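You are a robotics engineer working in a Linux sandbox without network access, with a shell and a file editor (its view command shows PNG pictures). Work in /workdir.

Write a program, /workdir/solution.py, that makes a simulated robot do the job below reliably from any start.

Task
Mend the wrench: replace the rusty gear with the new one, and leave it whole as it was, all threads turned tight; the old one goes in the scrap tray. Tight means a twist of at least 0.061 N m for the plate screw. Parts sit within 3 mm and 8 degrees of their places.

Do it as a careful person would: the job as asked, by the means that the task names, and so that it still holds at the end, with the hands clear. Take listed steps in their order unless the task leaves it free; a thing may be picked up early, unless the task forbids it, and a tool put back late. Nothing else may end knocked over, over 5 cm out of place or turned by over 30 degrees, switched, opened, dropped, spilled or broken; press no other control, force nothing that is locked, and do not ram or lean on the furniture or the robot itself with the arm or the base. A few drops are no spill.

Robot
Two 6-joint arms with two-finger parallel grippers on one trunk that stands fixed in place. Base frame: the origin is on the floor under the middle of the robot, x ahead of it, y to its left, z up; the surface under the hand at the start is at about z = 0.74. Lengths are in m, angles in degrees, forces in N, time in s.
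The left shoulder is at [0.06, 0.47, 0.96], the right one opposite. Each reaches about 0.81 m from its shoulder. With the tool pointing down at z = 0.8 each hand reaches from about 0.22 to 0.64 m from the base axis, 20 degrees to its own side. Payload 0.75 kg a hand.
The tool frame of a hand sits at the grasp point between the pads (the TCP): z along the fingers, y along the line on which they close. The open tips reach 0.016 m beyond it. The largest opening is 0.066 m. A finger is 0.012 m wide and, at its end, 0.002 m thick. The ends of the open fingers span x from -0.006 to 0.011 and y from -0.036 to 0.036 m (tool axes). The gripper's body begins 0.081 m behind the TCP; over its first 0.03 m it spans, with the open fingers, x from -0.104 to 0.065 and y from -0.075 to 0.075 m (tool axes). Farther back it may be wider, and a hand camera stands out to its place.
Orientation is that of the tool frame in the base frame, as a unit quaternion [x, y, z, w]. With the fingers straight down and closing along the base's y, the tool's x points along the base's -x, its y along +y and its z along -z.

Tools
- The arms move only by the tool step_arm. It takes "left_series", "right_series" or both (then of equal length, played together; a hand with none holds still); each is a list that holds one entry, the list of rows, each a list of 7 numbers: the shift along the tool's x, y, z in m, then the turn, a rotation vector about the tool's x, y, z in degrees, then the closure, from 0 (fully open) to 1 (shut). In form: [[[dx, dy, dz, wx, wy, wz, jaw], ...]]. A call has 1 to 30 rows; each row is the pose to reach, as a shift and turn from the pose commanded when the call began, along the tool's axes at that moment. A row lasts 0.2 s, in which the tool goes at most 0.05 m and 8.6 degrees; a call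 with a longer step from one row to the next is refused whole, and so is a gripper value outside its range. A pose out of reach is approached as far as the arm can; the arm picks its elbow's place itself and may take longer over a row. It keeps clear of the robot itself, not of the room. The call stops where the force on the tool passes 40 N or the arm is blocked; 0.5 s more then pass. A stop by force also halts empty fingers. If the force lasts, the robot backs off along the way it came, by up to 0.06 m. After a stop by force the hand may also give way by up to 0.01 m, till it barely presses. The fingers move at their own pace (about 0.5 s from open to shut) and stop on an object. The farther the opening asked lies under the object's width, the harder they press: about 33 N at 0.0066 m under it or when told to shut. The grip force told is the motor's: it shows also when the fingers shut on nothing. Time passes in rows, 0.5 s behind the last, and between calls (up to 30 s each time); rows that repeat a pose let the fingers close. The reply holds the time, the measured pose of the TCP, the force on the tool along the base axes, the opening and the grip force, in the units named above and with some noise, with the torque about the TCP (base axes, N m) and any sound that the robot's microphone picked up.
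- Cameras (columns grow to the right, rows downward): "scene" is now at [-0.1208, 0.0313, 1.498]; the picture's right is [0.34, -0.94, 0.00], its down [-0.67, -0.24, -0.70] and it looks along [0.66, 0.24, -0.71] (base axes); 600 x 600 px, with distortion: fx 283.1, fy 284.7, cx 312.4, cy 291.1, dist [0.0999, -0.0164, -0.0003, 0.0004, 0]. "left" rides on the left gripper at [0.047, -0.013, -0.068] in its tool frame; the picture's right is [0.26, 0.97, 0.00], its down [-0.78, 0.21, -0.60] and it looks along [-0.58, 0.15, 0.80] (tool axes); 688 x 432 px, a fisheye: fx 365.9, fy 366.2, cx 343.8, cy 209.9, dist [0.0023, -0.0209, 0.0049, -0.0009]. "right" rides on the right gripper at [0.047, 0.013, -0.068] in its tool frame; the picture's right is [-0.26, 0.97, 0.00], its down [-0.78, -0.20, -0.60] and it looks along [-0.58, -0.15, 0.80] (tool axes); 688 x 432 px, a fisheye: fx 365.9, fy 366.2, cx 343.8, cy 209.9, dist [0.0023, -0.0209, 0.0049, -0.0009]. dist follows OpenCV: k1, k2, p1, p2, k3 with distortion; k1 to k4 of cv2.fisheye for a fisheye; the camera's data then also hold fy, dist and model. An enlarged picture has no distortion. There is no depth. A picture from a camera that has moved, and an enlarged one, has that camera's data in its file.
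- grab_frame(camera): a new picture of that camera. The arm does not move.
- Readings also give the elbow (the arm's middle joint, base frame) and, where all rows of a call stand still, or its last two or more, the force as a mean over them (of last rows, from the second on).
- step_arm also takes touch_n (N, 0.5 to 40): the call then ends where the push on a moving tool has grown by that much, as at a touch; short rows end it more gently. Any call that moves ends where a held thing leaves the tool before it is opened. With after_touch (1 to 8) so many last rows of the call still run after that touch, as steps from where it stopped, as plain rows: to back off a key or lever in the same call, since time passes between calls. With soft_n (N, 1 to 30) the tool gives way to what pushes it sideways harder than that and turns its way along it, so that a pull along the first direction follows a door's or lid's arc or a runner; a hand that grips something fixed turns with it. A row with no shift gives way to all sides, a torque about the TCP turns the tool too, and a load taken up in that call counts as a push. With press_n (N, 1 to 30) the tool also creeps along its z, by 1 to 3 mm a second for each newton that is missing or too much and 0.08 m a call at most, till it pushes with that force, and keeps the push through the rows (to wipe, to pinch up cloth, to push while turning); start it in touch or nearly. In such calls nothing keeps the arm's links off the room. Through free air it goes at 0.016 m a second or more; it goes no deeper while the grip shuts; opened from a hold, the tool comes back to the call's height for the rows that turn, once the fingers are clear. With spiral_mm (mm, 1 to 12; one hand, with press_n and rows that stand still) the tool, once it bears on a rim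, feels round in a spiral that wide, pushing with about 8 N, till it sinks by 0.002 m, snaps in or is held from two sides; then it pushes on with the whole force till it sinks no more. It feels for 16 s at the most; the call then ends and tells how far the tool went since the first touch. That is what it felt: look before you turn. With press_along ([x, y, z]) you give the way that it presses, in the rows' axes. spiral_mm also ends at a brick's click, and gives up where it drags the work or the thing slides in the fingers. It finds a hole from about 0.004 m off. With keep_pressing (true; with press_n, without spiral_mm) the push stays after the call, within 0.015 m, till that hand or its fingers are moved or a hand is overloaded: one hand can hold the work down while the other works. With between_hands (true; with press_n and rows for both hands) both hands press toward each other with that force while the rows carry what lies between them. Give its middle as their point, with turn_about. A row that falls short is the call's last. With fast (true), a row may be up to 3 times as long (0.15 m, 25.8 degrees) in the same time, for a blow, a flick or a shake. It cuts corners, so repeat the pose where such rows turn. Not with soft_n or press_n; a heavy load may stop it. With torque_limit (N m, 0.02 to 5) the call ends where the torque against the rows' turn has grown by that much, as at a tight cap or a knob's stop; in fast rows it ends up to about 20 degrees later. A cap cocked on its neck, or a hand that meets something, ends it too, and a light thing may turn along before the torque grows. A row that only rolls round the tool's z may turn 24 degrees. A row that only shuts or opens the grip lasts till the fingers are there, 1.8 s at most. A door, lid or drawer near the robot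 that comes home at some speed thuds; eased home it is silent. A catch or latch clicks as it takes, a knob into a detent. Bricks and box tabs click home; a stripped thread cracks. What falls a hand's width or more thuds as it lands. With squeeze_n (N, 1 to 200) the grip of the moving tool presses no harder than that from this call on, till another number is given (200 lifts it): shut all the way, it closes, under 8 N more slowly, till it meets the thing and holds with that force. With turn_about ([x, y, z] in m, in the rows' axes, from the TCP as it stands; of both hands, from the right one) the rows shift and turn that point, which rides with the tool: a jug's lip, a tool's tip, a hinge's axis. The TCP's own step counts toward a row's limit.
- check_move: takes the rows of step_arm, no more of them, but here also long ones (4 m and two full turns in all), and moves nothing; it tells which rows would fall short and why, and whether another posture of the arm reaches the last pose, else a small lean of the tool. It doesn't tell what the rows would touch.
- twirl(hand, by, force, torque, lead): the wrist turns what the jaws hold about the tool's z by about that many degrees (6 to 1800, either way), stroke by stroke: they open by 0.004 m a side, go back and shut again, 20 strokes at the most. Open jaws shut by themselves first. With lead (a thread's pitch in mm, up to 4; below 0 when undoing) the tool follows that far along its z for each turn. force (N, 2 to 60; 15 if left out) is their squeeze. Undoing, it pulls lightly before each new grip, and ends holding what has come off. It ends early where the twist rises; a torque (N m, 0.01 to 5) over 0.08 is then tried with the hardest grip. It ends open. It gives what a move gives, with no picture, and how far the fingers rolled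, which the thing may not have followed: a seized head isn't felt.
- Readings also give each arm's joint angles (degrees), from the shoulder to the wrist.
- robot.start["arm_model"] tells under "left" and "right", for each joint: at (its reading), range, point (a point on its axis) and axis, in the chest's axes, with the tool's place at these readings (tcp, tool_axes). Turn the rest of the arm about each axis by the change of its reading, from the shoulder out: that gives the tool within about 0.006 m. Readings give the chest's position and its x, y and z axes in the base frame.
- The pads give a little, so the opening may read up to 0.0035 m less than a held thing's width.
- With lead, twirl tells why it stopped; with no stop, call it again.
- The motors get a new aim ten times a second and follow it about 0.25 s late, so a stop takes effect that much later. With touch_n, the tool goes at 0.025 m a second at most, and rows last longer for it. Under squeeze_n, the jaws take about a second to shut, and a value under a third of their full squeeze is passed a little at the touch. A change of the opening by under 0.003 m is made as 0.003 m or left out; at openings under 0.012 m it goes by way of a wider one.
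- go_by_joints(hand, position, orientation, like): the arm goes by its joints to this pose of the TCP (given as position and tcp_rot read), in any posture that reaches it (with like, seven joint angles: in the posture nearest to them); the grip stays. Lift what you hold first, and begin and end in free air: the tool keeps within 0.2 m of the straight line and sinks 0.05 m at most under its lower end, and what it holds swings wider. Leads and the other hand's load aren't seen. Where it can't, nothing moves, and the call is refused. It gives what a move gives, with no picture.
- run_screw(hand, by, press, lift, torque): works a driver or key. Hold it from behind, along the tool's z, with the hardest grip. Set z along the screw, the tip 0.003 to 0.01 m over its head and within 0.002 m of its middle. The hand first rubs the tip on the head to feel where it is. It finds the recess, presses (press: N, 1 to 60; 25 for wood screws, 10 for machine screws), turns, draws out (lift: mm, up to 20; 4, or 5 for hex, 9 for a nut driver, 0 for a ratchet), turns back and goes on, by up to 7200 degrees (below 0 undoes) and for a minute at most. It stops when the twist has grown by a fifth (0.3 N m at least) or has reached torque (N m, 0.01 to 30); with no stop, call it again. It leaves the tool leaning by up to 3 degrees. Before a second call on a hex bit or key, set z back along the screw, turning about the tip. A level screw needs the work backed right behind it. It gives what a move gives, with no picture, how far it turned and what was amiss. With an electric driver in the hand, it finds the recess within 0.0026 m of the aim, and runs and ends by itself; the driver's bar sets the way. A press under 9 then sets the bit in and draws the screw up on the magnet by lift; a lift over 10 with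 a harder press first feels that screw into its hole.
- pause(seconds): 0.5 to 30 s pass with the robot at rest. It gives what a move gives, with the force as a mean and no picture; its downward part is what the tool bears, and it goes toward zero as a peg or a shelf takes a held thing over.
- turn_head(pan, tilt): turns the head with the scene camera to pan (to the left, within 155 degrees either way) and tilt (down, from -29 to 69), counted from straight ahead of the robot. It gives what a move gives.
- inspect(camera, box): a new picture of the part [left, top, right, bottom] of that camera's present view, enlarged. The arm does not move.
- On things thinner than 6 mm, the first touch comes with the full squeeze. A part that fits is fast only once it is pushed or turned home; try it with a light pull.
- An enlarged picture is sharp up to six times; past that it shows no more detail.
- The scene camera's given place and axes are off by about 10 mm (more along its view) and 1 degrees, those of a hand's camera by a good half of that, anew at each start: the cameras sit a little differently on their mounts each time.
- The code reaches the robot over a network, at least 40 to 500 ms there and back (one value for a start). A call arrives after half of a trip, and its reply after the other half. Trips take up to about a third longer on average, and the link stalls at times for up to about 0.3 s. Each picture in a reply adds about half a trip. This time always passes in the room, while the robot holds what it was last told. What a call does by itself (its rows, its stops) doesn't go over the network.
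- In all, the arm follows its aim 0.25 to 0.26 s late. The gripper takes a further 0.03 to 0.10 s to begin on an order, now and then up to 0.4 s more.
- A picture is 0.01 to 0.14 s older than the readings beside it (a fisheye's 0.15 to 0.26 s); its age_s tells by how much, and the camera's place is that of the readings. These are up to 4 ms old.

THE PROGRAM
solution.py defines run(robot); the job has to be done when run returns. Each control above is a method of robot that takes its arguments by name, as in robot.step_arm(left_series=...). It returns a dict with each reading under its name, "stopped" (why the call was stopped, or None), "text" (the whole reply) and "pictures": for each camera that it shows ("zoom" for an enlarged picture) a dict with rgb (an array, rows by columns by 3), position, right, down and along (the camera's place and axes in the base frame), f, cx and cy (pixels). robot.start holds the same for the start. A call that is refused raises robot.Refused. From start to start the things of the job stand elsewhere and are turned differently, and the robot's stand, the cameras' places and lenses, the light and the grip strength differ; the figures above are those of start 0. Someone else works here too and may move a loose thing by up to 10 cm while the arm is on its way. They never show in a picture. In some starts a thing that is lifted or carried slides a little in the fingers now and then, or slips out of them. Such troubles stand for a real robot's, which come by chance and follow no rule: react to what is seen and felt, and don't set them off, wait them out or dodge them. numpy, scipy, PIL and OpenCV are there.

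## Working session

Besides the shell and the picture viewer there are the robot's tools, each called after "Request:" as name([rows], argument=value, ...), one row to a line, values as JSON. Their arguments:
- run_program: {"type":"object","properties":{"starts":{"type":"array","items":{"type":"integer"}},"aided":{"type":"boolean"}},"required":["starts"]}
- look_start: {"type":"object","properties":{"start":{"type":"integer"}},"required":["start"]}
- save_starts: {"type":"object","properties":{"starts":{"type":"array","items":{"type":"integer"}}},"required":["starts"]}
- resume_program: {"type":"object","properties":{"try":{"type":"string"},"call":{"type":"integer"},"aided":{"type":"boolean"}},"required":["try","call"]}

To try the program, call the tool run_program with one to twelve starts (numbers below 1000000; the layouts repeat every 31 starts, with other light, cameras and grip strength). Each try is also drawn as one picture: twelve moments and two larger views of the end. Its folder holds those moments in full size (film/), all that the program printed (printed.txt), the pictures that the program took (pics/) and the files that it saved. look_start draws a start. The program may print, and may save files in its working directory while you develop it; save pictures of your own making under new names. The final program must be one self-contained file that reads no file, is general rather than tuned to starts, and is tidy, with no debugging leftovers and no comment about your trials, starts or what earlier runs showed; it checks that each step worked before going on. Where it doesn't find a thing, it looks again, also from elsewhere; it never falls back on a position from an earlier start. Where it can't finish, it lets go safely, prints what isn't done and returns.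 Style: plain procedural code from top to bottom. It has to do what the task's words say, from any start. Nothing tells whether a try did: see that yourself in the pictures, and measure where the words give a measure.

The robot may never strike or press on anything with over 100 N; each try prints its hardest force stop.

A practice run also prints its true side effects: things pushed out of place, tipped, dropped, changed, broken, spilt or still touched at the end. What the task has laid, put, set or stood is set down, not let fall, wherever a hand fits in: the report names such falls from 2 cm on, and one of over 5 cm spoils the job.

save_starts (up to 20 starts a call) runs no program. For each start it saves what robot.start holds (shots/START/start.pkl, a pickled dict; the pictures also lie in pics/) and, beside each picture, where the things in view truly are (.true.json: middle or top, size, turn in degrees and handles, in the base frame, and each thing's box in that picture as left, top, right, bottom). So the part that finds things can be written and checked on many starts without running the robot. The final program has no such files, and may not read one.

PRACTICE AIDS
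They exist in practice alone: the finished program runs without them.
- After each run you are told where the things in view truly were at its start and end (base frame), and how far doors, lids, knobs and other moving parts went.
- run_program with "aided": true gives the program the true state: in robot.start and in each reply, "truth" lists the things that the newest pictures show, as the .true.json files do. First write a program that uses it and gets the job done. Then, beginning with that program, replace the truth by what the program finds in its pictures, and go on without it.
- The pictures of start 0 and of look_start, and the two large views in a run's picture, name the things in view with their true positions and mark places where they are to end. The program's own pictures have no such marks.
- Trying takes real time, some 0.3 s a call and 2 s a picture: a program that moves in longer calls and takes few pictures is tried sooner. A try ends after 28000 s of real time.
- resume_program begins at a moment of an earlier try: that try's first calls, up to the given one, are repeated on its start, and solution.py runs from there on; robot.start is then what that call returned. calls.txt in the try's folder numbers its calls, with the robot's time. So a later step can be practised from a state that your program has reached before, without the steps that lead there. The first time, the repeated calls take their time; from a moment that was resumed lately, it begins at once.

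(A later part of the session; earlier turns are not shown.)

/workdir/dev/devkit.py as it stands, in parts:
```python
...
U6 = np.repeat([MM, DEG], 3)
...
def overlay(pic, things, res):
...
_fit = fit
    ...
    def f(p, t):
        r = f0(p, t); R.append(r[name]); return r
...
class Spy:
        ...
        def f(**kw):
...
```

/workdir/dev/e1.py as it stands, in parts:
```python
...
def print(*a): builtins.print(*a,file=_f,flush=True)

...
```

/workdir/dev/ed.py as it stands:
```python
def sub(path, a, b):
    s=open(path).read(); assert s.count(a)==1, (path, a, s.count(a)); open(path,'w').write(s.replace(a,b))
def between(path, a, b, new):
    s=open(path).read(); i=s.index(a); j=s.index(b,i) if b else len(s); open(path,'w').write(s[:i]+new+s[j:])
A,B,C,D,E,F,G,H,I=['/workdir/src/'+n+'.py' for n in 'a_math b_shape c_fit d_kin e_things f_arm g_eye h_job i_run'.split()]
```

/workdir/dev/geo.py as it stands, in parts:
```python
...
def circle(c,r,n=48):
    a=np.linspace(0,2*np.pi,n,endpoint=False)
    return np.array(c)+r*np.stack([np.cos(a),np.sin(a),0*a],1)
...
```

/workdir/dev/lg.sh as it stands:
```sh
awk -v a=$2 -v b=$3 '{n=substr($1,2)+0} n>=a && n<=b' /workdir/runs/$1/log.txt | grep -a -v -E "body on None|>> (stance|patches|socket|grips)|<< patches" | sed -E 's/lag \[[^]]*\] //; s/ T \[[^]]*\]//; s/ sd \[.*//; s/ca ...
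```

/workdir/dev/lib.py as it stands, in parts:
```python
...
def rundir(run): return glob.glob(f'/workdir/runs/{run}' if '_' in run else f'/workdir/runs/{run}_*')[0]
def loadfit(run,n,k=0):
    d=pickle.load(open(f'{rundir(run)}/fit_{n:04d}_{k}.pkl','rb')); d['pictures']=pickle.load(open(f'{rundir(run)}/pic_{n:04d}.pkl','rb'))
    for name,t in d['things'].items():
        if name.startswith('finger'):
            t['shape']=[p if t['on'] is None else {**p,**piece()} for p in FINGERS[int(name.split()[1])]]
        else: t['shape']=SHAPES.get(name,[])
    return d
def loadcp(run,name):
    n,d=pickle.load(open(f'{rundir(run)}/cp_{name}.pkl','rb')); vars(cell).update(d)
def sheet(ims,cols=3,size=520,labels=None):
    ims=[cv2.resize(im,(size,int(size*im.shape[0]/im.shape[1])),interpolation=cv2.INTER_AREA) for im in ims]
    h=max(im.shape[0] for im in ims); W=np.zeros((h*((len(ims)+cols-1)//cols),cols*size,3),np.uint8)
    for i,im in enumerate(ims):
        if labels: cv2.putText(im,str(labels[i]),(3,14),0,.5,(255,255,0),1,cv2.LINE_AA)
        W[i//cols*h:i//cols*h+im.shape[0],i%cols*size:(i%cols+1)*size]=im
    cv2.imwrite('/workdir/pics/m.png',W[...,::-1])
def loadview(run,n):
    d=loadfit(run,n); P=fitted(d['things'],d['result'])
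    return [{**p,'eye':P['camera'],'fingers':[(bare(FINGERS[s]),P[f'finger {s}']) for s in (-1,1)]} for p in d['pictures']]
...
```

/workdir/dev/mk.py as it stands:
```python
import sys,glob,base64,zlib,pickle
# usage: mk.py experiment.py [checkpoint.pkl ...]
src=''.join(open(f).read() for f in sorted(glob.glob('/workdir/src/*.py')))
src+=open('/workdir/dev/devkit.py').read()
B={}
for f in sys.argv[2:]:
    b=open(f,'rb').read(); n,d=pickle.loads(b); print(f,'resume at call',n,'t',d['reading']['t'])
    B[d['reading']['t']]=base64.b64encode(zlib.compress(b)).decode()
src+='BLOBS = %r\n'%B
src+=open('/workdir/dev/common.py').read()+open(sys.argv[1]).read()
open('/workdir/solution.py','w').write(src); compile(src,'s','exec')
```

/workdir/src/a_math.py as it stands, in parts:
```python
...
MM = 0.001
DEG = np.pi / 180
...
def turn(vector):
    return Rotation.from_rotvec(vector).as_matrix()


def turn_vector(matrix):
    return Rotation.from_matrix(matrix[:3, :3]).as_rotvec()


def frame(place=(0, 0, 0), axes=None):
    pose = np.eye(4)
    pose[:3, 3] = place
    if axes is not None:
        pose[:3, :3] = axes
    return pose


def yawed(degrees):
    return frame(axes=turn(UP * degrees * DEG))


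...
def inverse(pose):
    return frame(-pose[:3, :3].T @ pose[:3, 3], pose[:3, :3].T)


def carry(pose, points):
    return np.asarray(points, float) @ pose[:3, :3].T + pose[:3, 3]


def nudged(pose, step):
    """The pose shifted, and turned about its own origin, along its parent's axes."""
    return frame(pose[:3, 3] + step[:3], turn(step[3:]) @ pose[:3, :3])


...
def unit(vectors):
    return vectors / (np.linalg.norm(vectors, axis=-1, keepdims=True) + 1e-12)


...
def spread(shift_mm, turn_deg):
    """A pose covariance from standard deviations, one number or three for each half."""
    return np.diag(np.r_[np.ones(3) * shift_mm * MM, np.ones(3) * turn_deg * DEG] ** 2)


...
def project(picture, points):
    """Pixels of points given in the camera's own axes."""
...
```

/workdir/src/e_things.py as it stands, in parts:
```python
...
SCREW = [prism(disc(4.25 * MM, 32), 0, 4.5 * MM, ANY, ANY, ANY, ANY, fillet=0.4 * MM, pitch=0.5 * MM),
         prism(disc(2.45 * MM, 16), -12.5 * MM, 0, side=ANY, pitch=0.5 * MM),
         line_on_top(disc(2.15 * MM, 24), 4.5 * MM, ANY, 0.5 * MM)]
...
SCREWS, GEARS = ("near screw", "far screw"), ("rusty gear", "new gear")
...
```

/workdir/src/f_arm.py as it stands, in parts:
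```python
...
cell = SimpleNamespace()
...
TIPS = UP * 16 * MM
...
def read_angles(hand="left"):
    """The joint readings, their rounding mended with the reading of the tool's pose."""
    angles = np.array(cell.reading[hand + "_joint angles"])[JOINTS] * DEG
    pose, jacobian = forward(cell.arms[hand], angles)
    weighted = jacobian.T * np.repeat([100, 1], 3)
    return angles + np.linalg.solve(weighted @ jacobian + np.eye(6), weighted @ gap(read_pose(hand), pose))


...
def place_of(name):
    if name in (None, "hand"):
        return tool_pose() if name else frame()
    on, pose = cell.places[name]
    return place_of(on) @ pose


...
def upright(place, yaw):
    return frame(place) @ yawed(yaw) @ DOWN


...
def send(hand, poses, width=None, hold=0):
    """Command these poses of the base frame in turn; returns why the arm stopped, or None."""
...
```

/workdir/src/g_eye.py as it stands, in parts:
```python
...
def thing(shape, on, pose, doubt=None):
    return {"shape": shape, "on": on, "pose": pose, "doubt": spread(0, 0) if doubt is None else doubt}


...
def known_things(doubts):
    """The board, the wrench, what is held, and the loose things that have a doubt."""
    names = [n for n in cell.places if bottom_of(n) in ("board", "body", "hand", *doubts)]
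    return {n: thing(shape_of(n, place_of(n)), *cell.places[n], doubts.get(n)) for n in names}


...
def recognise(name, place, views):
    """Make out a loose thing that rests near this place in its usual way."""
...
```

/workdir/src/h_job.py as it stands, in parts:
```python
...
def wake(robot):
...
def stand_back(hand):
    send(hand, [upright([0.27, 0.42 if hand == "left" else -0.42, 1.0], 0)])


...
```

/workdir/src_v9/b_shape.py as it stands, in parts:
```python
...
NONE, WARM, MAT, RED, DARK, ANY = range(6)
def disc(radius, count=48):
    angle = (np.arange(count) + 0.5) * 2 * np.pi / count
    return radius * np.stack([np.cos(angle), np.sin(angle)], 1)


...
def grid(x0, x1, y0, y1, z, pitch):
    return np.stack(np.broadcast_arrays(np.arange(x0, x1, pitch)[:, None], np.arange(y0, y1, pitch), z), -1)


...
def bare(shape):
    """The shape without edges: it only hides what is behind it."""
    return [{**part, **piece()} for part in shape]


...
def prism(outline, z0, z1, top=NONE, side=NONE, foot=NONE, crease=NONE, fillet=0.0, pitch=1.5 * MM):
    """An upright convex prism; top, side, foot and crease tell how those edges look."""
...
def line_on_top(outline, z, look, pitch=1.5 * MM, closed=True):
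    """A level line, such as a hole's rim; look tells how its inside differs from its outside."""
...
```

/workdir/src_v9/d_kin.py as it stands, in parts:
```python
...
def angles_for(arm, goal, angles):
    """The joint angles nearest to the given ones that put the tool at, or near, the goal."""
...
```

```bash
cd /workdir; sh dev/lg.sh 043_start71 677 2000 190 | grep -a -v -E "\] (steer|follow|fit|relax|plate on|identify pawl|identify tray|>> make_out|<< make_out|>> find|>> inspect|far screw on None|>> draw|<< draw)" | sed -E 's/guesses [0-9.]+s \[[^]]*\] \[[^]]*\]//' | cut -c1-150
```

```text
[678] step_arm STOP stopped in row 1 (left hand): the force on the tool changed by as much as was asked; the commanded pose now lies on the row's line
[687] identify near screw True 50  [-10.96 -50.14 8.76 3.02 3.47 -0.13] 64%/157
[687] identify far screw False 50  [ 10.53 -52.41 7.92 18.22 -3.61 -0.07] 23%/158
[692] identify far screw False 50  [ 10.86 -50.18 4.2 1.35 -0.49 -0.04] 20%/154
[697] identify far screw False 50  [ 13.21 -50.17 9.52 -0.43 19.15 -0.71] 22%/166
[697] << inspect_screws ['far screw']
[697] >> take far screw 
[709] identify far screw False 12  [ -5.04 -90.92 29. 61.87 62.28 -72.48] 35%/156
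[713] identify far screw False 12  [-15.57 -71.35 4.2 -72.57 55.69 84.97] 0%/0
[718] identify far screw False 12  [ -2.34 -11.11 44.26 115.63 4.36 -133.74] 42%/89
[718] identify far screw False 30  [ -0.03 -15.33 40.05 120.95 40.04 84.78] 31%/288
[731] identify far screw False 12  [-167.73 -244.34 -8. 62.64 61.96 -74.24] 25%/128
[735] identify far screw False 12  [-171.52 -202.45 -7.92 62.94 62.92 -73.08] 34%/155
[740] identify far screw False 12  [-214.22 -193.92 -7.92 -87.22 41.12 104.31] 28%/138
[740] identify far screw False 30  [ 10.36 -49.72 32. 0. 0. -30.93] 0%/0
[752] identify far screw True 12  [ 77.19 -100.93 4.23 -110.01 14.07 128.47] 80%/214
[752] << grips_for [(([ 74., -100., 19., -6., -23., -15.]), 7, (34.0)), (([ 75., -100., 19., -5., -20., -14.]), 7, (34.0)), (([ 74., -100., 19., -7., 
[766] set_jaws tool [ 75.5 -100.01 18.76 -6.29 -23.61 -14.9 ] F [-1.03, 0.57, 2.52] w 0.0072 32.7
[768] << take False
[768] >> park far screw 
[768] << stance [ -70. 45. 4.37 102.42 17.15 -117.16]
[773] far screw on hand [ -4.18 0.08 -14.25 83.68 -4.89 -153.87]
[773] << stance [ -70. 45. 4.36 102.45 17.32 -117.29]
[773] >> set_down far screw 
[780] >> release far screw 
[782] set_jaws tool [-71.68 43.44 18.69 10.22 -22.07 25.3 ] F [2.04, -4.73, -2.06] w 0.0189 0.1
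[783] << set_down True
[783] << park True
[783] >> take far screw 
[796] identify far screw True 12  [ -70.15 44.1 4.07 100.48 22.45 -124.56] 69%/201
[796] << grips_for [(([ -79., 40., 15., 15., -33., -156.]), 7, (0.0)), (([ -78., 40., 16., 11., -25., -156.]), 7, (0.5)), (([ -79., 40., 15., 16., -32
[798] step_arm None ["left hand out of reach, approached as far as the arm can: row 2 (row 2: the arm would meet the robot's body; short by 0.011 m an
[802] step_arm None ["left hand out of reach, approached as far as the arm can: row 1 (row 1: the arm would meet the robot's body; short by 0.012 m an
[803] step_arm None ["left hand out of reach, approached as far as the arm can: row 1 (row 1: the arm would meet the robot's body; short by 0.018 m an
[804] step_arm None ["left hand out of reach, approached as far as the arm can: row 1 (row 1: the arm would meet the robot's body; short by 0.016 m an
[805] step_arm None ["left hand out of reach, approached as far as the arm can: row 1 (row 1: the arm would meet the robot's body; short by 0.017 m an
[806] step_arm None ["left hand out of reach, approached as far as the arm can: row 1 (row 1: the arm would meet the robot's body; short by 0.017 m an
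[807] step_arm None ["left hand out of reach, approached as far as the arm can: row 1 (row 1: the arm would meet the robot's body; short by 0.017 m an
[808] step_arm None ["left hand out of reach, approached as far as the arm can: row 1 (row 1: the arm would meet the robot's body; short by 0.017 m an
[809] step_arm None ["left hand out of reach, approached as far as the arm can: row 1 (row 1: the arm would meet the robot's body; short by 0.017 m an
[810] step_arm None ["left hand out of reach, approached as far as the arm can: row 1 (row 1: the arm would meet the robot's body; short by 0.016 m an
[811] step_arm None ["left hand out of reach, approached as far as the arm can: row 1 (row 1: the arm would meet the robot's body; short by 0.017 m an
[812] step_arm None ["left hand out of reach, approached as far as the arm can: row 1 (row 1: the arm would meet the robot's body; short by 0.017 m an
[813] step_arm None ["left hand out of reach, approached as far as the arm can: row 1 (row 1: the arm would meet the robot's body; short by 0.017 m an
[814] step_arm None ["left hand out of reach, approached as far as the arm can: row 1 (row 1: the arm would meet the robot's body; short by 0.016 m an
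[815] step_arm None ["left hand out of reach, approached as far as the arm can: row 1 (row 1: the arm would meet the robot's body; short by 0.016 m an
[816] step_arm None ["left hand out of reach, approached as far as the arm can: row 1 (row 1: the arm would meet the robot's body; short by 0.017 m an
[817] step_arm None ["left hand out of reach, approached as far as the arm can: row 1 (row 1: the arm would meet the robot's body; short by 0.017 m an
[818] step_arm None ["left hand out of reach, approached as far as the arm can: row 1 (row 1: the arm would meet the robot's body; short by 0.017 m an
[819] step_arm None ["left hand out of reach, approached as far as the arm can: row 1 (row 1: the arm would meet the robot's body; short by 0.017 m an
[820] step_arm None ["left hand out of reach, approached as far as the arm can: row 1 (row 1: the arm would meet the robot's body; short by 0.017 m an
[821] step_arm None ["left hand out of reach, approached as far as the arm can: row 1 (row 1: the arm would meet the robot's body; short by 0.017 m an
[822] step_arm None ["left hand out of reach, approached as far as the arm can: row 1 (row 1: the arm would meet the robot's body; short by 0.016 m an
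[823] step_arm None ["left hand out of reach, approached as far as the arm can: row 1 (row 1: the arm would meet the robot's body; short by 0.017 m an
[824] step_arm None ["left hand out of reach, approached as far as the arm can: row 1 (row 1: the arm would meet the robot's body; short by 0.016 m an
[825] step_arm None ["left hand out of reach, approached as far as the arm can: row 1 (row 1: the arm would meet the robot's body; short by 0.017 m an
[826] step_arm None ["left hand out of reach, approached as far as the arm can: row 1 (row 1: the arm would meet the robot's body; short by 0.017 m an
[827] step_arm None ["left hand out of reach, approached as far as the arm can: row 1 (row 1: the arm would meet the robot's body; short by 0.017 m an
[828] step_arm None ["left hand out of reach, approached as far as the arm can: row 1 (row 1: the arm would meet the robot's body; short by 0.016 m an
[829] step_arm None ["left hand out of reach, approached as far as the arm can: row 1 (row 1: the arm would meet the robot's body; short by 0.016 m an
[830] step_arm None ["left hand out of reach, approached as far as the arm can: row 1 (row 1: the arm would meet the robot's body; short by 0.017 m an
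[831] step_arm None ["left hand out of reach, approached as far as the arm can: row 1 (row 1: the arm would meet the robot's body; short by 0.017 m an
[832] step_arm None ["left hand out of reach, approached as far as the arm can: row 1 (row 1: the arm would meet the robot's body; short by 0.016 m an
[833] step_arm None ["left hand out of reach, approached as far as the arm can: row 1 (row 1: the arm would meet the robot's body; short by 0.018 m an
[834] step_arm None ["left hand out of reach, approached as far as the arm can: row 1 (row 1: the arm would meet the robot's body; short by 0.017 m an
[835] step_arm None ["left hand out of reach, approached as far as the arm can: row 1 (row 1: the arm would meet the robot's body; short by 0.016 m an
[836] step_arm None ["left hand out of reach, approached as far as the arm can: row 1 (row 1: the arm would meet the robot's body; short by 0.017 m an
[837] step_arm None ["left hand out of reach, approached as far as the arm can: row 1 (row 1: the arm would meet the robot's body; short by 0.017 m an
[838] step_arm None ["left hand out of reach, approached as far as the arm can: row 1 (row 1: the arm would meet the robot's body; short by 0.017 m an
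[839] step_arm None ["left hand out of reach, approached as far as the arm can: row 1 (row 1: the arm would meet the robot's body; short by 0.017 m an
[840] step_arm None ["left hand out of reach, approached as far as the arm can: row 1 (row 1: the arm would meet the robot's body; short by 0.017 m an
[841] step_arm None ["left hand out of reach, approached as far as the arm can: row 1 (row 1: the arm would meet the robot's body; short by 0.017 m an
[842] set_jaws tool [ -78.58 39.75 55.98 14.35 -33.34 -156.4 ] F [-0.14, 1.48, 3.42] w 0.019 0.1
[857] identify far screw True 12  [ -70.12 44.05 4.19 100.11 22.98 -124.5 ] 68%/203
[857] << grips_for [(([ -79., 40., 15., 15., -33., -155.]), 7, (0.0)), (([ -78., 40., 16., 11., -25., -155.]), 7, (0.5)), (([ -79., 40., 15., 16., -32
[859] step_arm None ["left hand out of reach, approached as far as the arm can: row 2 (row 2: the arm would meet the robot's body; short by 0.016 m an
[864] step_arm None ["left hand out of reach, approached as far as the arm can: row 1 (row 1: the arm would meet the robot's body; short by 0.014 m an
[865] step_arm None ["left hand out of reach, approached as far as the arm can: row 1 (row 1: the arm would meet the robot's body; short by 0.017 m an
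[866] step_arm None ["left hand out of reach, approached as far as the arm can: row 1 (row 1: the arm would meet the robot's body; short by 0.017 m an
[867] step_arm None ["left hand out of reach, approached as far as the arm can: row 1 (row 1: the arm would meet the robot's body; short by 0.017 m an
[868] step_arm None ["left hand out of reach, approached as far as the arm can: row 1 (row 1: the arm would meet the robot's body; short by 0.017 m an
[869] step_arm None ["left hand out of reach, approached as far as the arm can: row 1 (row 1: the arm would meet the robot's body; short by 0.016 m an
[870] step_arm None ["left hand out of reach, approached as far as the arm can: row 1 (row 1: the arm would meet the robot's body; short by 0.017 m an
[871] step_arm None ["left hand out of reach, approached as far as the arm can: row 1 (row 1: the arm would meet the robot's body; short by 0.017 m an
[872] step_arm None ["left hand out of reach, approached as far as the arm can: row 1 (row 1: the arm would meet the robot's body; short by 0.017 m an
[873] step_arm None ["left hand out of reach, approached as far as the arm can: row 1 (row 1: the arm would meet the robot's body; short by 0.016 m an
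[874] step_arm None ["left hand out of reach, approached as far as the arm can: row 1 (row 1: the arm would meet the robot's body; short by 0.017 m an
[875] step_arm None ["left hand out of reach, approached as far as the arm can: row 1 (row 1: the arm would meet the robot's body; short by 0.017 m an
[876] step_arm None ["left hand out of reach, approached as far as the arm can: row 1 (row 1: the arm would meet the robot's body; short by 0.018 m an
[877] step_arm None ["left hand out of reach, approached as far as the arm can: row 1 (row 1: the arm would meet the robot's body; short by 0.017 m an
[878] step_arm None ["left hand out of reach, approached as far as the arm can: row 1 (row 1: the arm would meet the robot's body; short by 0.018 m an
[879] step_arm None ["left hand out of reach, approached as far as the arm can: row 1 (row 1: the arm would meet the robot's body; short by 0.017 m an
[880] step_arm None ["left hand out of reach, approached as far as the arm can: row 1 (row 1: the arm would meet the robot's body; short by 0.016 m an
[881] step_arm None ["left hand out of reach, approached as far as the arm can: row 1 (row 1: the arm would meet the robot's body; short by 0.017 m an
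[882] step_arm None ["left hand out of reach, approached as far as the arm can: row 1 (row 1: the arm would meet the robot's body; short by 0.017 m an
[883] step_arm None ["left hand out of reach, approached as far as the arm can: row 1 (row 1: the arm would meet the robot's body; short by 0.016 m an
[884] step_arm None ["left hand out of reach, approached as far as the arm can: row 1 (row 1: the arm would meet the robot's body; short by 0.017 m an
[885] step_arm None ["left hand out of reach, approached as far as the arm can: row 1 (row 1: the arm would meet the robot's body; short by 0.017 m an
[886] step_arm None ["left hand out of reach, approached as far as the arm can: row 1 (row 1: the arm would meet the robot's body; short by 0.018 m an
[887] step_arm None ["left hand out of reach, approached as far as the arm can: row 1 (row 1: the arm would meet the robot's body; short by 0.017 m an
[888] step_arm None ["left hand out of reach, approached as far as the arm can: row 1 (row 1: the arm would meet the robot's body; short by 0.017 m an
[889] step_arm None ["left hand out of reach, approached as far as the arm can: row 1 (row 1: the arm would meet the robot's body; short by 0.016 m an
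[890] step_arm None ["left hand out of reach, approached as far as the arm can: row 1 (row 1: the arm would meet the robot's body; short by 0.017 m an
[891] step_arm None ["left hand out of reach, approached as far as the arm can: row 1 (row 1: the arm would meet the robot's body; short by 0.016 m an
[892] step_arm None ["left hand out of reach, approached as far as the arm can: row 1 (row 1: the arm would meet the robot's body; short by 0.017 m an
[893] step_arm None ["left hand out of reach, approached as far as the arm can: row 1 (row 1: the arm would meet the robot's body; short by 0.018 m an
[894] step_arm None ["left hand out of reach, approached as far as the arm can: row 1 (row 1: the arm would meet the robot's body; short by 0.018 m an
[895] step_arm None ["left hand out of reach, approached as far as the arm can: row 1 (row 1: the arm would meet the robot's body; short by 0.017 m an
[896] step_arm None ["left hand out of reach, approached as far as the arm can: row 1 (row 1: the arm would meet the robot's body; short by 0.017 m an
[897] step_arm None ["left hand out of reach, approached as far as the arm can: row 1 (row 1: the arm would meet the robot's body; short by 0.017 m an
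[898] step_arm None ["left hand out of reach, approached as far as the arm can: row 1 (row 1: the arm would meet the robot's body; short by 0.017 m an
[899] step_arm None ["left hand out of reach, approached as far as the arm can: row 1 (row 1: the arm would meet the robot's body; short by 0.017 m an
[900] step_arm None ["left hand out of reach, approached as far as the arm can: row 1 (row 1: the arm would meet the robot's body; short by 0.017 m an
[901] step_arm None ["left hand out of reach, approached as far as the arm can: row 1 (row 1: the arm would meet the robot's body; short by 0.017 m an
[902] step_arm None ["left hand out of reach, approached as far as the arm can: row 1 (row 1: the arm would meet the robot's body; short by 0.017 m an
[903] step_arm None ["left hand out of reach, approached as far as the arm can: row 1 (row 1: the arm would meet the robot's body; short by 0.016 m an
[904] set_jaws tool [ -80.6 39.69 55.58 14.85 -33.02 -155.8 ] F [0.28, -0.18, 3.41] w 0.0189 0.1
[922] identify far screw True 12  [ -70.1 44.13 4. 100.6 22.51 -124.69] 68%/201
[922] << grips_for [(([ -79., 40., 15., 15., -33., -156.]), 7, (0.0)), (([ -78., 40., 16., 11., -25., -156.]), 7, (0.5)), (([ -79., 40., 15., 15., -33
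[933] set_jaws tool [ -78.16 40.56 16.12 10.8 -24.82 -156. ] F [-1.15, 3.37, 4.42] w 0.0072 33.0
[934] << take True
[934] >> stick_in far screw 
[941] far screw on hand [ -2.09 -0.08 -15.36 -0.46 49.35 0.76]
[947] far screw on hand [ -1.78 0.16 -15.85 -0.14 49.14 0.26]
[958] far screw on hand [ -1.37 0.26 -16.71 0.01 48.6 0.08]
[970] >> release far screw plate 
[972] set_jaws tool [ 1.5 -53.04 50.64 15.93 -45.87 19.6 ] F [1.2, -3.55, -1.17] w 0.0191 0.0
[974] << stick_in True
[983] identify near screw True 50  [-11. -50.1 8.9 -1.13 2.55 0.06] 66%/159
[983] identify far screw True 50  [ 17.32 -47.41 10.02 -21.21 36.54 -0.48] 64%/234
[983] << inspect_screws []
[983] >> stand_up far screw 
[998] set_jaws tool [ 13.25 -51.09 52.27 0.13 0.17 -64.3 ] F [-1.45, 2.43, 1.79] w 0.0069 33.1
[999] set_jaws tool [ 12.93 -50.29 49.77 0.27 0.12 -64.3 ] F [4.57, -4.69, 1.1] w 0.0159 0.0
[1008] identify near screw True 50  [-11.07 -49.99 8.95 0.23 0.54 -0.4 ] 62%/159
[1008] identify far screw True 50  [ 11.03 -46.58 10.69 -27.12 -11.33 -0.53] 66%/206
[1008] << inspect_screws []
[1008] >> stand_up far screw 
[1018] set_jaws tool [ 13.94 -49.06 53.59 0.28 0.01 16.6 ] F [3.04, -2.41, 2.51] w 0.0069 32.9
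[1019] set_jaws tool [ 13.31 -49.04 53.71 0.25 0.19 16.6 ] F [0.08, 0.37, 1.18] w 0.0159 0.1
[1028] identify near screw True 50  [-11. -49.95 8.83 0.05 -0.58 0.55] 72%/156
[1028] identify far screw True 50  [ 12.42 -47.17 10.98 -21.6 -2.42 -0.16] 76%/201
[1028] << inspect_screws []
[1028] >> stand_up far screw 
[1042] set_jaws tool [ 14.22 -50.02 51.84 -0.07 0.05 -5.9 ] F [1.12, -1.33, 1.5] w 0.0072 33.5
[1043] set_jaws tool [ 13.03 -49.85 51.87 0.03 0.32 -5.9 ] F [-0.97, 0.88, 1.14] w 0.0161 0.1
[1053] identify near screw True 50  [-11.3 -50.15 8.88 -3.74 2.7 0.09] 64%/161
[1053] identify far screw True 50  [ 12.85 -49.56 8.89 -1.49 0.81 0.79] 79%/164
[1053] << inspect_screws []
[1053] ===== in slack [-0.09 -1.47 0.31 0.22 -0.32 0.16]
[1053] CHECKPOINT in
[1054] truth ratchet pawl (-0 -29 6) y0 t0; gear (-0 0 6) y0 t0; plate (-1 -18 28) y-1 t0; plate screw (-12 -50 25) y174 t0; plate screw (12 -49 25) y
```

```bash
cd /workdir; sed -i 's/grep -a -v -E "body on None/grep -a -v -E "out of reach|body on None/' dev/lg.sh; sh dev/lg.sh 043_start71 941 974 120 | sed -E 's/ w 0.*//' | cut -c1-110; cat > dev/t75.py <<'E'
exec(open('/workdir/dev/lib.py').read())
ims=[]
for a in sys.argv[3:]:
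    r,n,*k=a.split(':'); d=loadfit(r,int(n)); p=d['pictures'][int(k[0]) if k else -1]
    ims.append(overlay(p,d['things'],d['result']))
sheet(ims,int(sys.argv[1]),int(sys.argv[2]),sys.argv[3:])
E
python3 dev/t75.py 2 600 043:947 043:958
```

```text
[941] fit 0.1s board 99%/209 body 94%/138 pawl 84%/94 plate 90%/265 near screw 80%/106 far screw 66%/130 new g
[941] far screw on hand [ -2.09 -0.08 -15.36 -0.46 49.35 0.76]
[942] follow miss [ 2. -3.3 3. ] tool [ -1.01 -49.94 67.13 16.61 -46.36 18.1 ] F [0.4, -1.4, 2.9]
[943] steer miss [ 1.2 -1.2 -0.9] tool [ -0.35 -51.91 61.96 16.05 -46.61 17.9 ] F [-1.43, 5.51, 3.41]
[944] steer miss [0.7 0.6 1.5] tool [ 0.21 -53.56 59.62 15.84 -46.66 18.1 ] F [-2.81, 8.18, 3.0]
[947] fit 0.1s board 73%/138 body 94%/104 pawl 65%/123 plate 75%/218 near screw 67%/164 far screw 68%/123 new 
[947] far screw on hand [ -1.78 0.16 -15.85 -0.14 49.14 0.26]
[948] steer miss [-0.2 0.5 0.9] tool [ 0.64 -53.9 57.82 15.96 -46.66 18.6 ] F [-3.41, 10.03, 3.22]
[949] steer miss [ -0.2 0.5 -14.1] tool [ 0.64 -53.9 57.82 15.96 -46.66 18.6 ] F [-3.74, 10.1, 3.63]
[950] steer miss [ -0.2 0.5 -14.1] tool [ 0.64 -53.9 57.82 15.96 -46.66 18.6 ] F [-3.86, 10.54, 3.11]
[951] steer miss [ -0.3 0.5 -14.1] tool [ 0.75 -53.89 57.82 15.97 -46.71 18.7 ] F [-1.52, 4.55, 2.42]
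[952] steer miss [ 0.8 0.3 -13.4] tool [ -0.28 -53.71 57.1 16.02 -46.33 18.9 ] F [-1.94, 5.33, 1.31]
[953] steer miss [ 0.6 1. -6.9] tool [ -0.06 -54.38 55.72 15.86 -46.32 18.8 ] F [-3.73, 9.38, 4.28]
[954] steer miss [-0.6 1.6 -6.7] tool [ 1.02 -54.95 55.45 15.88 -46.84 18.8 ] F [-4.33, 10.04, 6.31]
[955] steer miss [ 0.3 0.7 -1.1] tool [ 0.25 -54.21 61.27 16.42 -46.37 19.7 ] F [0.56, -0.93, -4.74]
[958] fit 0.1s board 74%/135 body 93%/107 pawl 58%/119 plate 76%/225 near screw 63%/157 far screw 71%/126 new 
[958] far screw on hand [ -1.37 0.26 -16.71 0.01 48.6 0.08]
[959] steer miss [ 1. 1.4 -1.7] tool [ -0.25 -54.62 60.71 16.28 -46.2 19.4 ] F [-0.9, 0.68, 1.13]
[960] steer miss [ 1.1 1.4 -1.7] tool [ -0.33 -54.63 60.72 16.28 -46.19 19.3 ] F [-0.02, -0.59, 2.23]
[961] steer miss [0.8 1.3 0.3] tool [ -0.06 -54.54 58.75 16.12 -46.21 19.1 ] F [-0.57, -1.54, 3.18]
[962] steer miss [ -0.4 -0.7 -13.2] tool [ 1.2 -52.58 57.19 16.35 -46.07 19.2 ] F [-2.39, 4.31, 2.48]
[963] steer miss [ -0.4 -0.9 -13.2] tool [ 1.19 -52.36 57.19 16.41 -46.05 19.2 ] F [-1.59, 3.61, 2.12]
[964] steer miss [ -0.1 -0.6 -11.7] tool [ 0.91 -52.58 55.73 16.15 -46.06 18.8 ] F [1.25, -4.28, 0.79]
[965] steer miss [ -0.1 -0.7 -11.5] tool [ 0.92 -52.51 55.6 16.11 -46. 18.8 ] F [-1.94, 3.18, 1.51]
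[966] steer miss [-0.1 -0.7 -6.3] tool [ 0.91 -52.53 55.43 16.16 -46.03 18.9 ] F [-3.36, 5.4, 4.5]
[967] steer miss [-1.1 0.3 -4. ] tool [ 1.88 -53.41 53.11 15.83 -46.18 18.9 ] F [-1.28, 1.63, 3.75]
[968] steer miss [-0.8 0.3 -2.5] tool [ 1.59 -53.39 51.64 15.83 -46.07 18.9 ] F [-0.26, -0.61, 3.18]
[969] steer miss [-0.9 0.3 -2.3] tool [ 1.67 -53.44 51.45 15.84 -46.06 19.1 ] F [-0.73, 0.37, 4.17]
[970] steer miss [-1.2 0.5 -2.3] tool [ 1.99 -53.58 51.44 15.87 -46.16 19.4 ] F [-0.97, 0.67, 5.7]
[970] >> release far screw plate 
[971] relax tool [ 2.13 -53.56 51.44 15.86 -46.2 19.4 ] F [1.4, -4.1, -0.1]
[972] set_jaws tool [ 1.5 -53.04 50.64 15.93 -45.87 19.6 ] F [1.2, -3.55, -1.17]
[973] steer miss [0.2 0.5 2.7] tool [ 1.33 -53.56 55.93 15.91 -45.73 20.1 ] F [4.78, -10.33, -5.76]
[974] steer miss [ 0.4 0.2 -0.8] tool [ 1.1 -53.25 59.5 15.96 -45.68 19.8 ] F [3.24, -8.02, -5.32]
[974] << stick_in True
[974] >> inspect_screws 
```

View /workdir/pics/m.png

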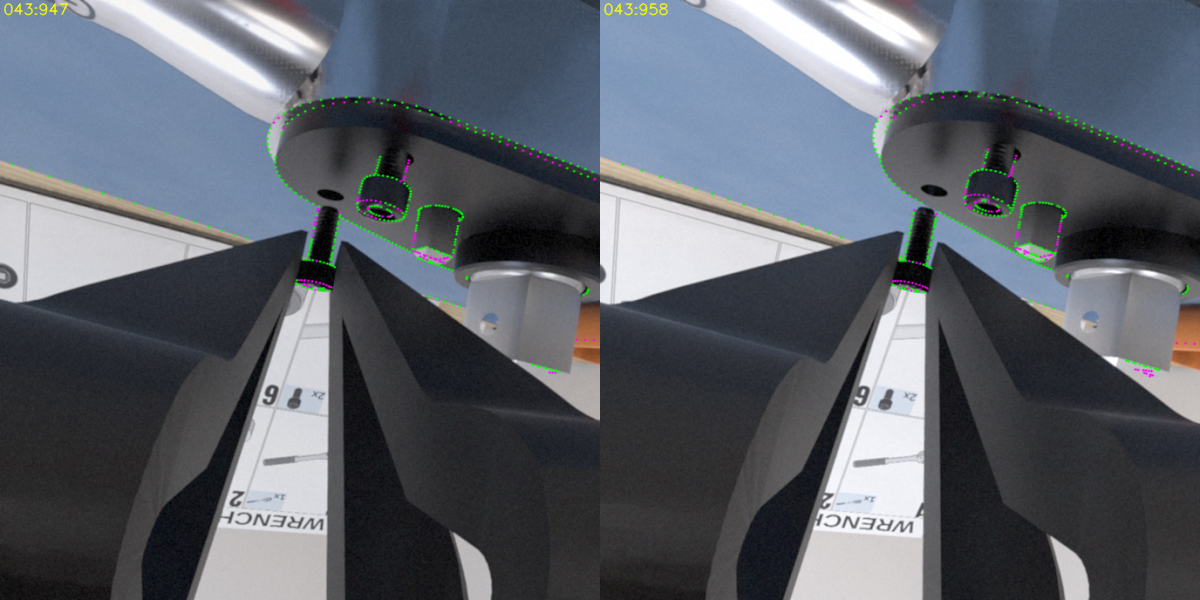

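```bash
cd /workdir; cat > dev/t76.py <<'E'
exec(open('/workdir/dev/lib.py').read())
ims=[]
for run,ns,place,cp in (('042_start75',(380,384),(-47,150),'042_start75'),('043',(748,752),(77,-100),'042_start71'),('043',(792,796),(-70,45),'042_start71')):
    loadcp(cp,'covered'); import re
    have=sorted(int(f[-8:-4]) for f in glob.glob(rundir(run)+'/pic_*')); ns=[n for n in have if n<=ns[1]][-2:]
    views=[loadview(run,n)[-1] for n in ns]
    recognise('near screw',np.array(place)*MM,views); P=place_of('near screw')
    for v in views:
        e=carry(inverse(P),v['eye'][:3,3]); Q=P@yawed(np.arctan2(e[1],e[0])/DEG)@frame(axes=turn([0,np.pi/2,0]))
        pts=grid(-7*MM,15*MM,-6*MM,6*MM,0,.05*MM); uv=project(v,carry(inverse(v['eye'])@Q,pts)).astype(np.float32)
        im=cv2.remap((255*(v['rgb']/255.)**.6).astype(np.uint8),uv,None,cv2.INTER_CUBIC)
        for x in (-4.5,0,4,8,12.5):
            for y in (-4.25,-2,0,2,4.25): cv2.circle(im,(int((y+6)*20),int((x+7)*20)),1,(255,255,0),-1)
        ims.append(im); print(np.degrees(np.arcsin(unit(e)[2])).round())
sheet(ims,6,240)
E
python3 dev/t76.py | cut -c1-150
```

```text
identify near screw True 12 guesses 1.0s [0 5 8 3] [76. 23.  6.  2.] [ -49.94  152.79    4.14   82.08   42.74 -101.71] 87%/162
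11.0
8.0
identify near screw True 12 guesses 1.5s [0 1 8 3] [85. 23. -2. -5.] [  77.17 -100.92    4.25 -109.83   13.97  128.55] 80%/212
36.0
21.0
identify near screw True 12 guesses 1.0s [0 6 4 5] [54. 10.  1. -5.] [ -70.15   44.1     4.07  100.22   22.01 -124.45] 66%/202
32.0
5.0
```

View /workdir/pics/m.png

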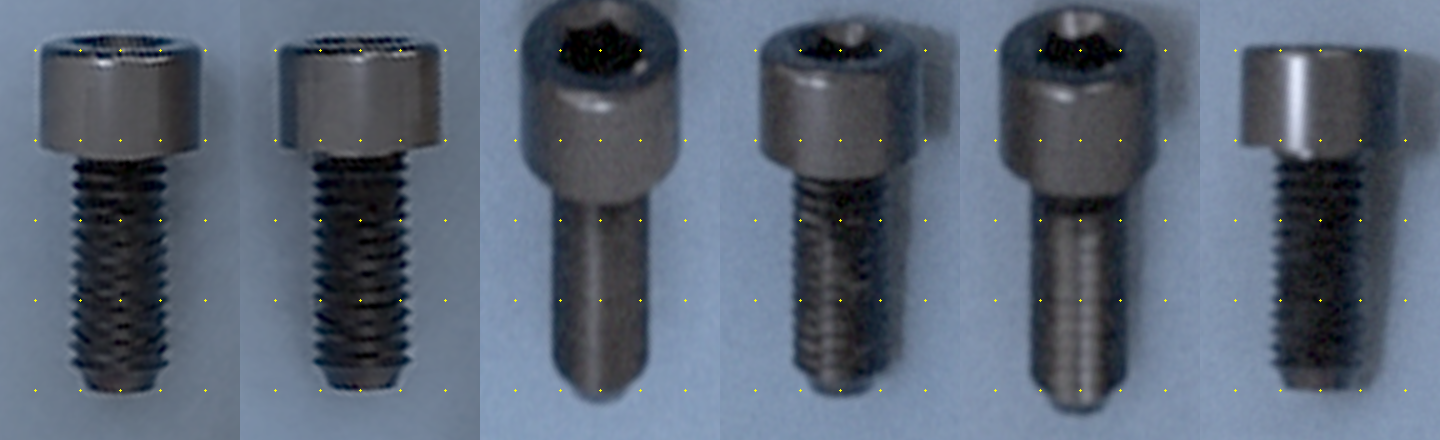

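```bash
cd /workdir; cat > dev/t77.py <<'E'
exec(open('/workdir/dev/lib.py').read())
import re
from multiprocessing import Pool
def log(*a): pass
def model(r,z0,z1,rs,sock,fil=.4):
    return [prism(disc(r*MM,32),z0*MM,z1*MM,ANY,ANY,ANY,ANY,fillet=fil*MM,pitch=.5*MM),prism(disc(rs*MM,16),-11.3*MM,0,side=ANY,pitch=.5*MM),
      prism(disc(1.7*MM,16),-12.5*MM,-11*MM,foot=ANY,pitch=.5*MM),line_on_top(disc(sock*MM,24),z1*MM,ANY,.5*MM)]
M={'old':SCREW,'4/0/4.5':model(4,0,4.5,2.35,2.15),'4/-.3/4.7':model(4,-.3,4.7,2.35,2.15),'3.95/-.3/4.7':model(3.95,-.3,4.7,2.3,2.15),'4/-.3/4.7 f.6':model(4,-.3,4.7,2.35,2.15,.6),'4.05/-.3/4.6':model(4.05,-.3,4.6,2.35,2.2)}
def job(run):
    L=open(rundir(run)+'/log.txt',errors='ignore').read().split('\n'); out=[]; loadcp(run,'lever')
    have=sorted(int(f[-8:-4]) for f in glob.glob(rundir(run)+'/pic_*'))
    for l in L:
        m=re.match(r'\[(\d+)\] identify (\w+ screw) True.*\[([^\]]*)\] \d+%',l)
        if not m: continue
        ns=[n for n in have if n<=int(m[1])][-2:]; views=[loadview(run,n)[-1] for n in ns]; d=loadfit(run,ns[-1])
        for k in ('plate','body'): cell.places[k]=(cell.places[k][0],d['result'][k]['pose'])
        P=nudged(frame(),np.array(m[3].split(),float)*U6); row=[]
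        th={n:{**t,'shape':bare(t['shape'])} for n,t in known_things({}).items() if n not in SCREWS}; th['camera']=thing([],None,frame())
        for S in M.values():
            r=_fit(views,{**th,'s':thing(S,'plate',P,spread(.8,4))})['s']; row.append([r['share']*100,r['shown'],r['pose'][2,3]/MM])
        out.append(row)
    return out
with Pool(6) as p: R=np.array(sum(p.map(job,['042_start%d'%i for i in range(70,82)]),[]))
seated=R[:,0,2]<4.6; up=(R[:,0,2]>8.4)&(R[:,0,2]<9.3)
for i,k in enumerate(M): print(k,'share',np.percentile(R[:,i,0],[0,10,50]),'seated',np.percentile(R[seated,i,2],[0,50,100]),'up',np.percentile(R[up,i,2],[0,50,100]))
E
nproc; time python3 dev/t77.py
```

```text
2
old share [55.56 61.59 68.97] seated [3.64 3.96 4.42] up [8.59 8.89 9.13]
4/0/4.5 share [53.89 62.88 68.36] seated [3.57 3.84 4.22] up [8.2  8.62 8.86]
4/-.3/4.7 share [61.64 68.51 73.77] seated [3.41 3.7  4.16] up [8.32 8.6  8.87]
3.95/-.3/4.7 share [58.28 66.42 72.12] seated [3.38 3.64 4.08] up [8.22 8.5  8.79]
4/-.3/4.7 f.6 share [56.6  66.67 72.09] seated [3.39 3.63 4.05] up [8.19 8.49 8.77]
4.05/-.3/4.6 share [61.49 68.3  74.61] seated [3.52 3.82 4.25] up [8.45 8.74 9.03]
real	0m24.222s
user	0m45.188s
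sys	0m2.262s
```

```bash
cd /workdir; cat > /tmp/e4.py <<'E'
exec(open('/workdir/dev/ed.py').read())
between(E,'SCREW = [','TRAY = [','''SCREW = [prism(disc(4.05 * MM, 32), -0.4 * MM, 4.5 * MM, ANY, ANY, ANY, ANY, fillet=0.4 * MM, pitch=0.5 * MM),
         prism(disc(2.35 * MM, 16), -11.4 * MM, 0, side=ANY, pitch=0.5 * MM),
         prism(disc(1.7 * MM, 16), -12.6 * MM, -11 * MM, foot=ANY, pitch=0.5 * MM),
         line_on_top(disc(2.2 * MM, 24), 4.5 * MM, ANY, 0.5 * MM)]
''')
E
python3 /tmp/e4.py; cat > dev/x31.py <<'E'
def run(robot):
    wake(robot); stand_back('right'); arm=cell.arms['left']; send('left',[upright([.38,.15,.9],0)])
    for x,y in ((.27,-.05),(.27,.05),(.27,.15),(.27,.25),(.27,.33),(.34,0),(.34,.13),(.34,.3)):
        for yaw,sg in ((-155,1),(160,1),(25,-1),(-20,-1)):
            lo,hi=0,48; why=''
            for _ in range(4):
                m=(lo+hi)/2; T=upright([x,y,.755],yaw)@frame(axes=turn([0,sg*m*DEG,0]))@frame(-TIPS)
                rows=[]
                for P in (upright([x,y,.85],(yaw if yaw<100 else yaw-360)/2),upright([x,y,.8],yaw),T):
                    S=inverse(cell.command['left'])@P; rows.append([*map(float,np.r_[S[:3,3],turn_vector(S)/DEG]),0.])
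                t=robot.check_move(left_series=[rows])['text']
                if 'body' in t: hi=m; why=t
                else: lo=m
            w=carry(T@inverse(arm['tool']),arm['point'][4]); q=angles_for(arm,T,np.r_[read_angles()[:5],0 if sg<0 else -2])
            if why: print((x,y,yaw),'lean',hi,'wrist',w.round(3),'r %.3f'%np.hypot(*w[:2]),'j1 %.0f'%(q[0]/DEG))
E
python3 dev/mk.py dev/x31.py
```

```text
(no output)
```

Request:
run_program(starts=[0], aided=true)

```text
start 0: the program ran to its end; ended at 29 s after 130 calls; force stops 0; side effects: none; picture: runs/044_start0/film.png
truly, at the start (base frame, m): gear middle [0.333, 0.223, 0.779], turned 147.0 degrees; ratchet cover plate middle [0.415, 0.07, 0.786], turned -90.0 degrees; plate screw middle [0.403, 0.038, 0.78], turned -90.0 degrees; plate screw middle [0.427, 0.038, 0.78], turned -90.0 degrees; red reversing lever middle [0.415, 0.05, 0.791], turned -90.0 degrees; rusty gear middle [0.415, 0.088, 0.785], turned -90.0 degrees; scrap tray top [0.49, 0.303, 0.756], turned -90.0 degrees; wrench body middle [0.415, -0.031, 0.766], turned -90.0 degrees; yellow t-handle hex key middle [0.47, -0.277, 0.811], turned -90.0 degrees; blue work board middle [0.45, 0.018, 0.767], turned -90.0 degrees; scrap tray middle [0.49, 0.303, 0.766], turned -90.0 degrees
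truly, at the end (base frame, m): gear middle [0.333, 0.223, 0.779], turned 147.0 degrees; ratchet cover plate middle [0.415, 0.07, 0.786], turned -90.0 degrees; plate screw middle [0.403, 0.038, 0.78], turned -90.0 degrees; plate screw middle [0.427, 0.038, 0.78], turned -90.0 degrees; red reversing lever middle [0.415, 0.05, 0.791], turned -90.0 degrees; rusty gear middle [0.415, 0.088, 0.785], turned -90.0 degrees; scrap tray top [0.49, 0.303, 0.756], turned -90.0 degrees; wrench body middle [0.415, -0.031, 0.766], turned -90.0 degrees; blue work board middle [0.45, 0.018, 0.767], turned -90.0 degrees; scrap tray middle [0.49, 0.303, 0.766], turned -90.0 degrees; yellow t-handle hex key middle [0.47, -0.277, 0.811], turned -90.0 degrees; wrench leaflet middle [0.773, 0.076, 0.873], turned -82.0 degrees
(0.27, -0.05, -155) lean 24.0 wrist [ 0.2  -0.08  0.96] r 0.216 j1 76
(0.27, -0.05, 25) lean 42.0 wrist [ 0.15 -0.11  0.92] r 0.182 j1 81
(0.27, -0.05, -20) lean 27.0 wrist [ 0.18 -0.02  0.95] r 0.179 j1 76
(0.27, 0.05, -155) lean 21.0 wrist [0.2  0.02 0.96] r 0.201 j1 73
(0.27, 0.05, 25) lean 39.0 wrist [ 0.15 -0.01  0.92] r 0.147 j1 80
(0.27, 0.05, -20) lean 27.0 wrist [0.18 0.08 0.95] r 0.197 j1 73
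(0.27, 0.15, -155) lean 21.0 wrist [0.2  0.12 0.96] r 0.232 j1 68
(0.27, 0.15, 25) lean 39.0 wrist [0.15 0.09 0.92] r 0.174 j1 77
(0.27, 0.15, -20) lean 27.0 wrist [0.18 0.18 0.95] r 0.256 j1 68
(0.27, 0.25, -155) lean 21.0 wrist [0.2  0.22 0.96] r 0.295 j1 61
(0.27, 0.25, 25) lean 39.0 wrist [0.15 0.19 0.92] r 0.242 j1 73
(0.27, 0.25, -20) lean 27.0 wrist [0.18 0.28 0.95] r 0.335 j1 58
(0.27, 0.33, -155) lean 21.0 wrist [0.2  0.3  0.96] r 0.358 j1 51
(0.27, 0.33, 25) lean 39.0 wrist [0.15 0.27 0.92] r 0.310 j1 66
```

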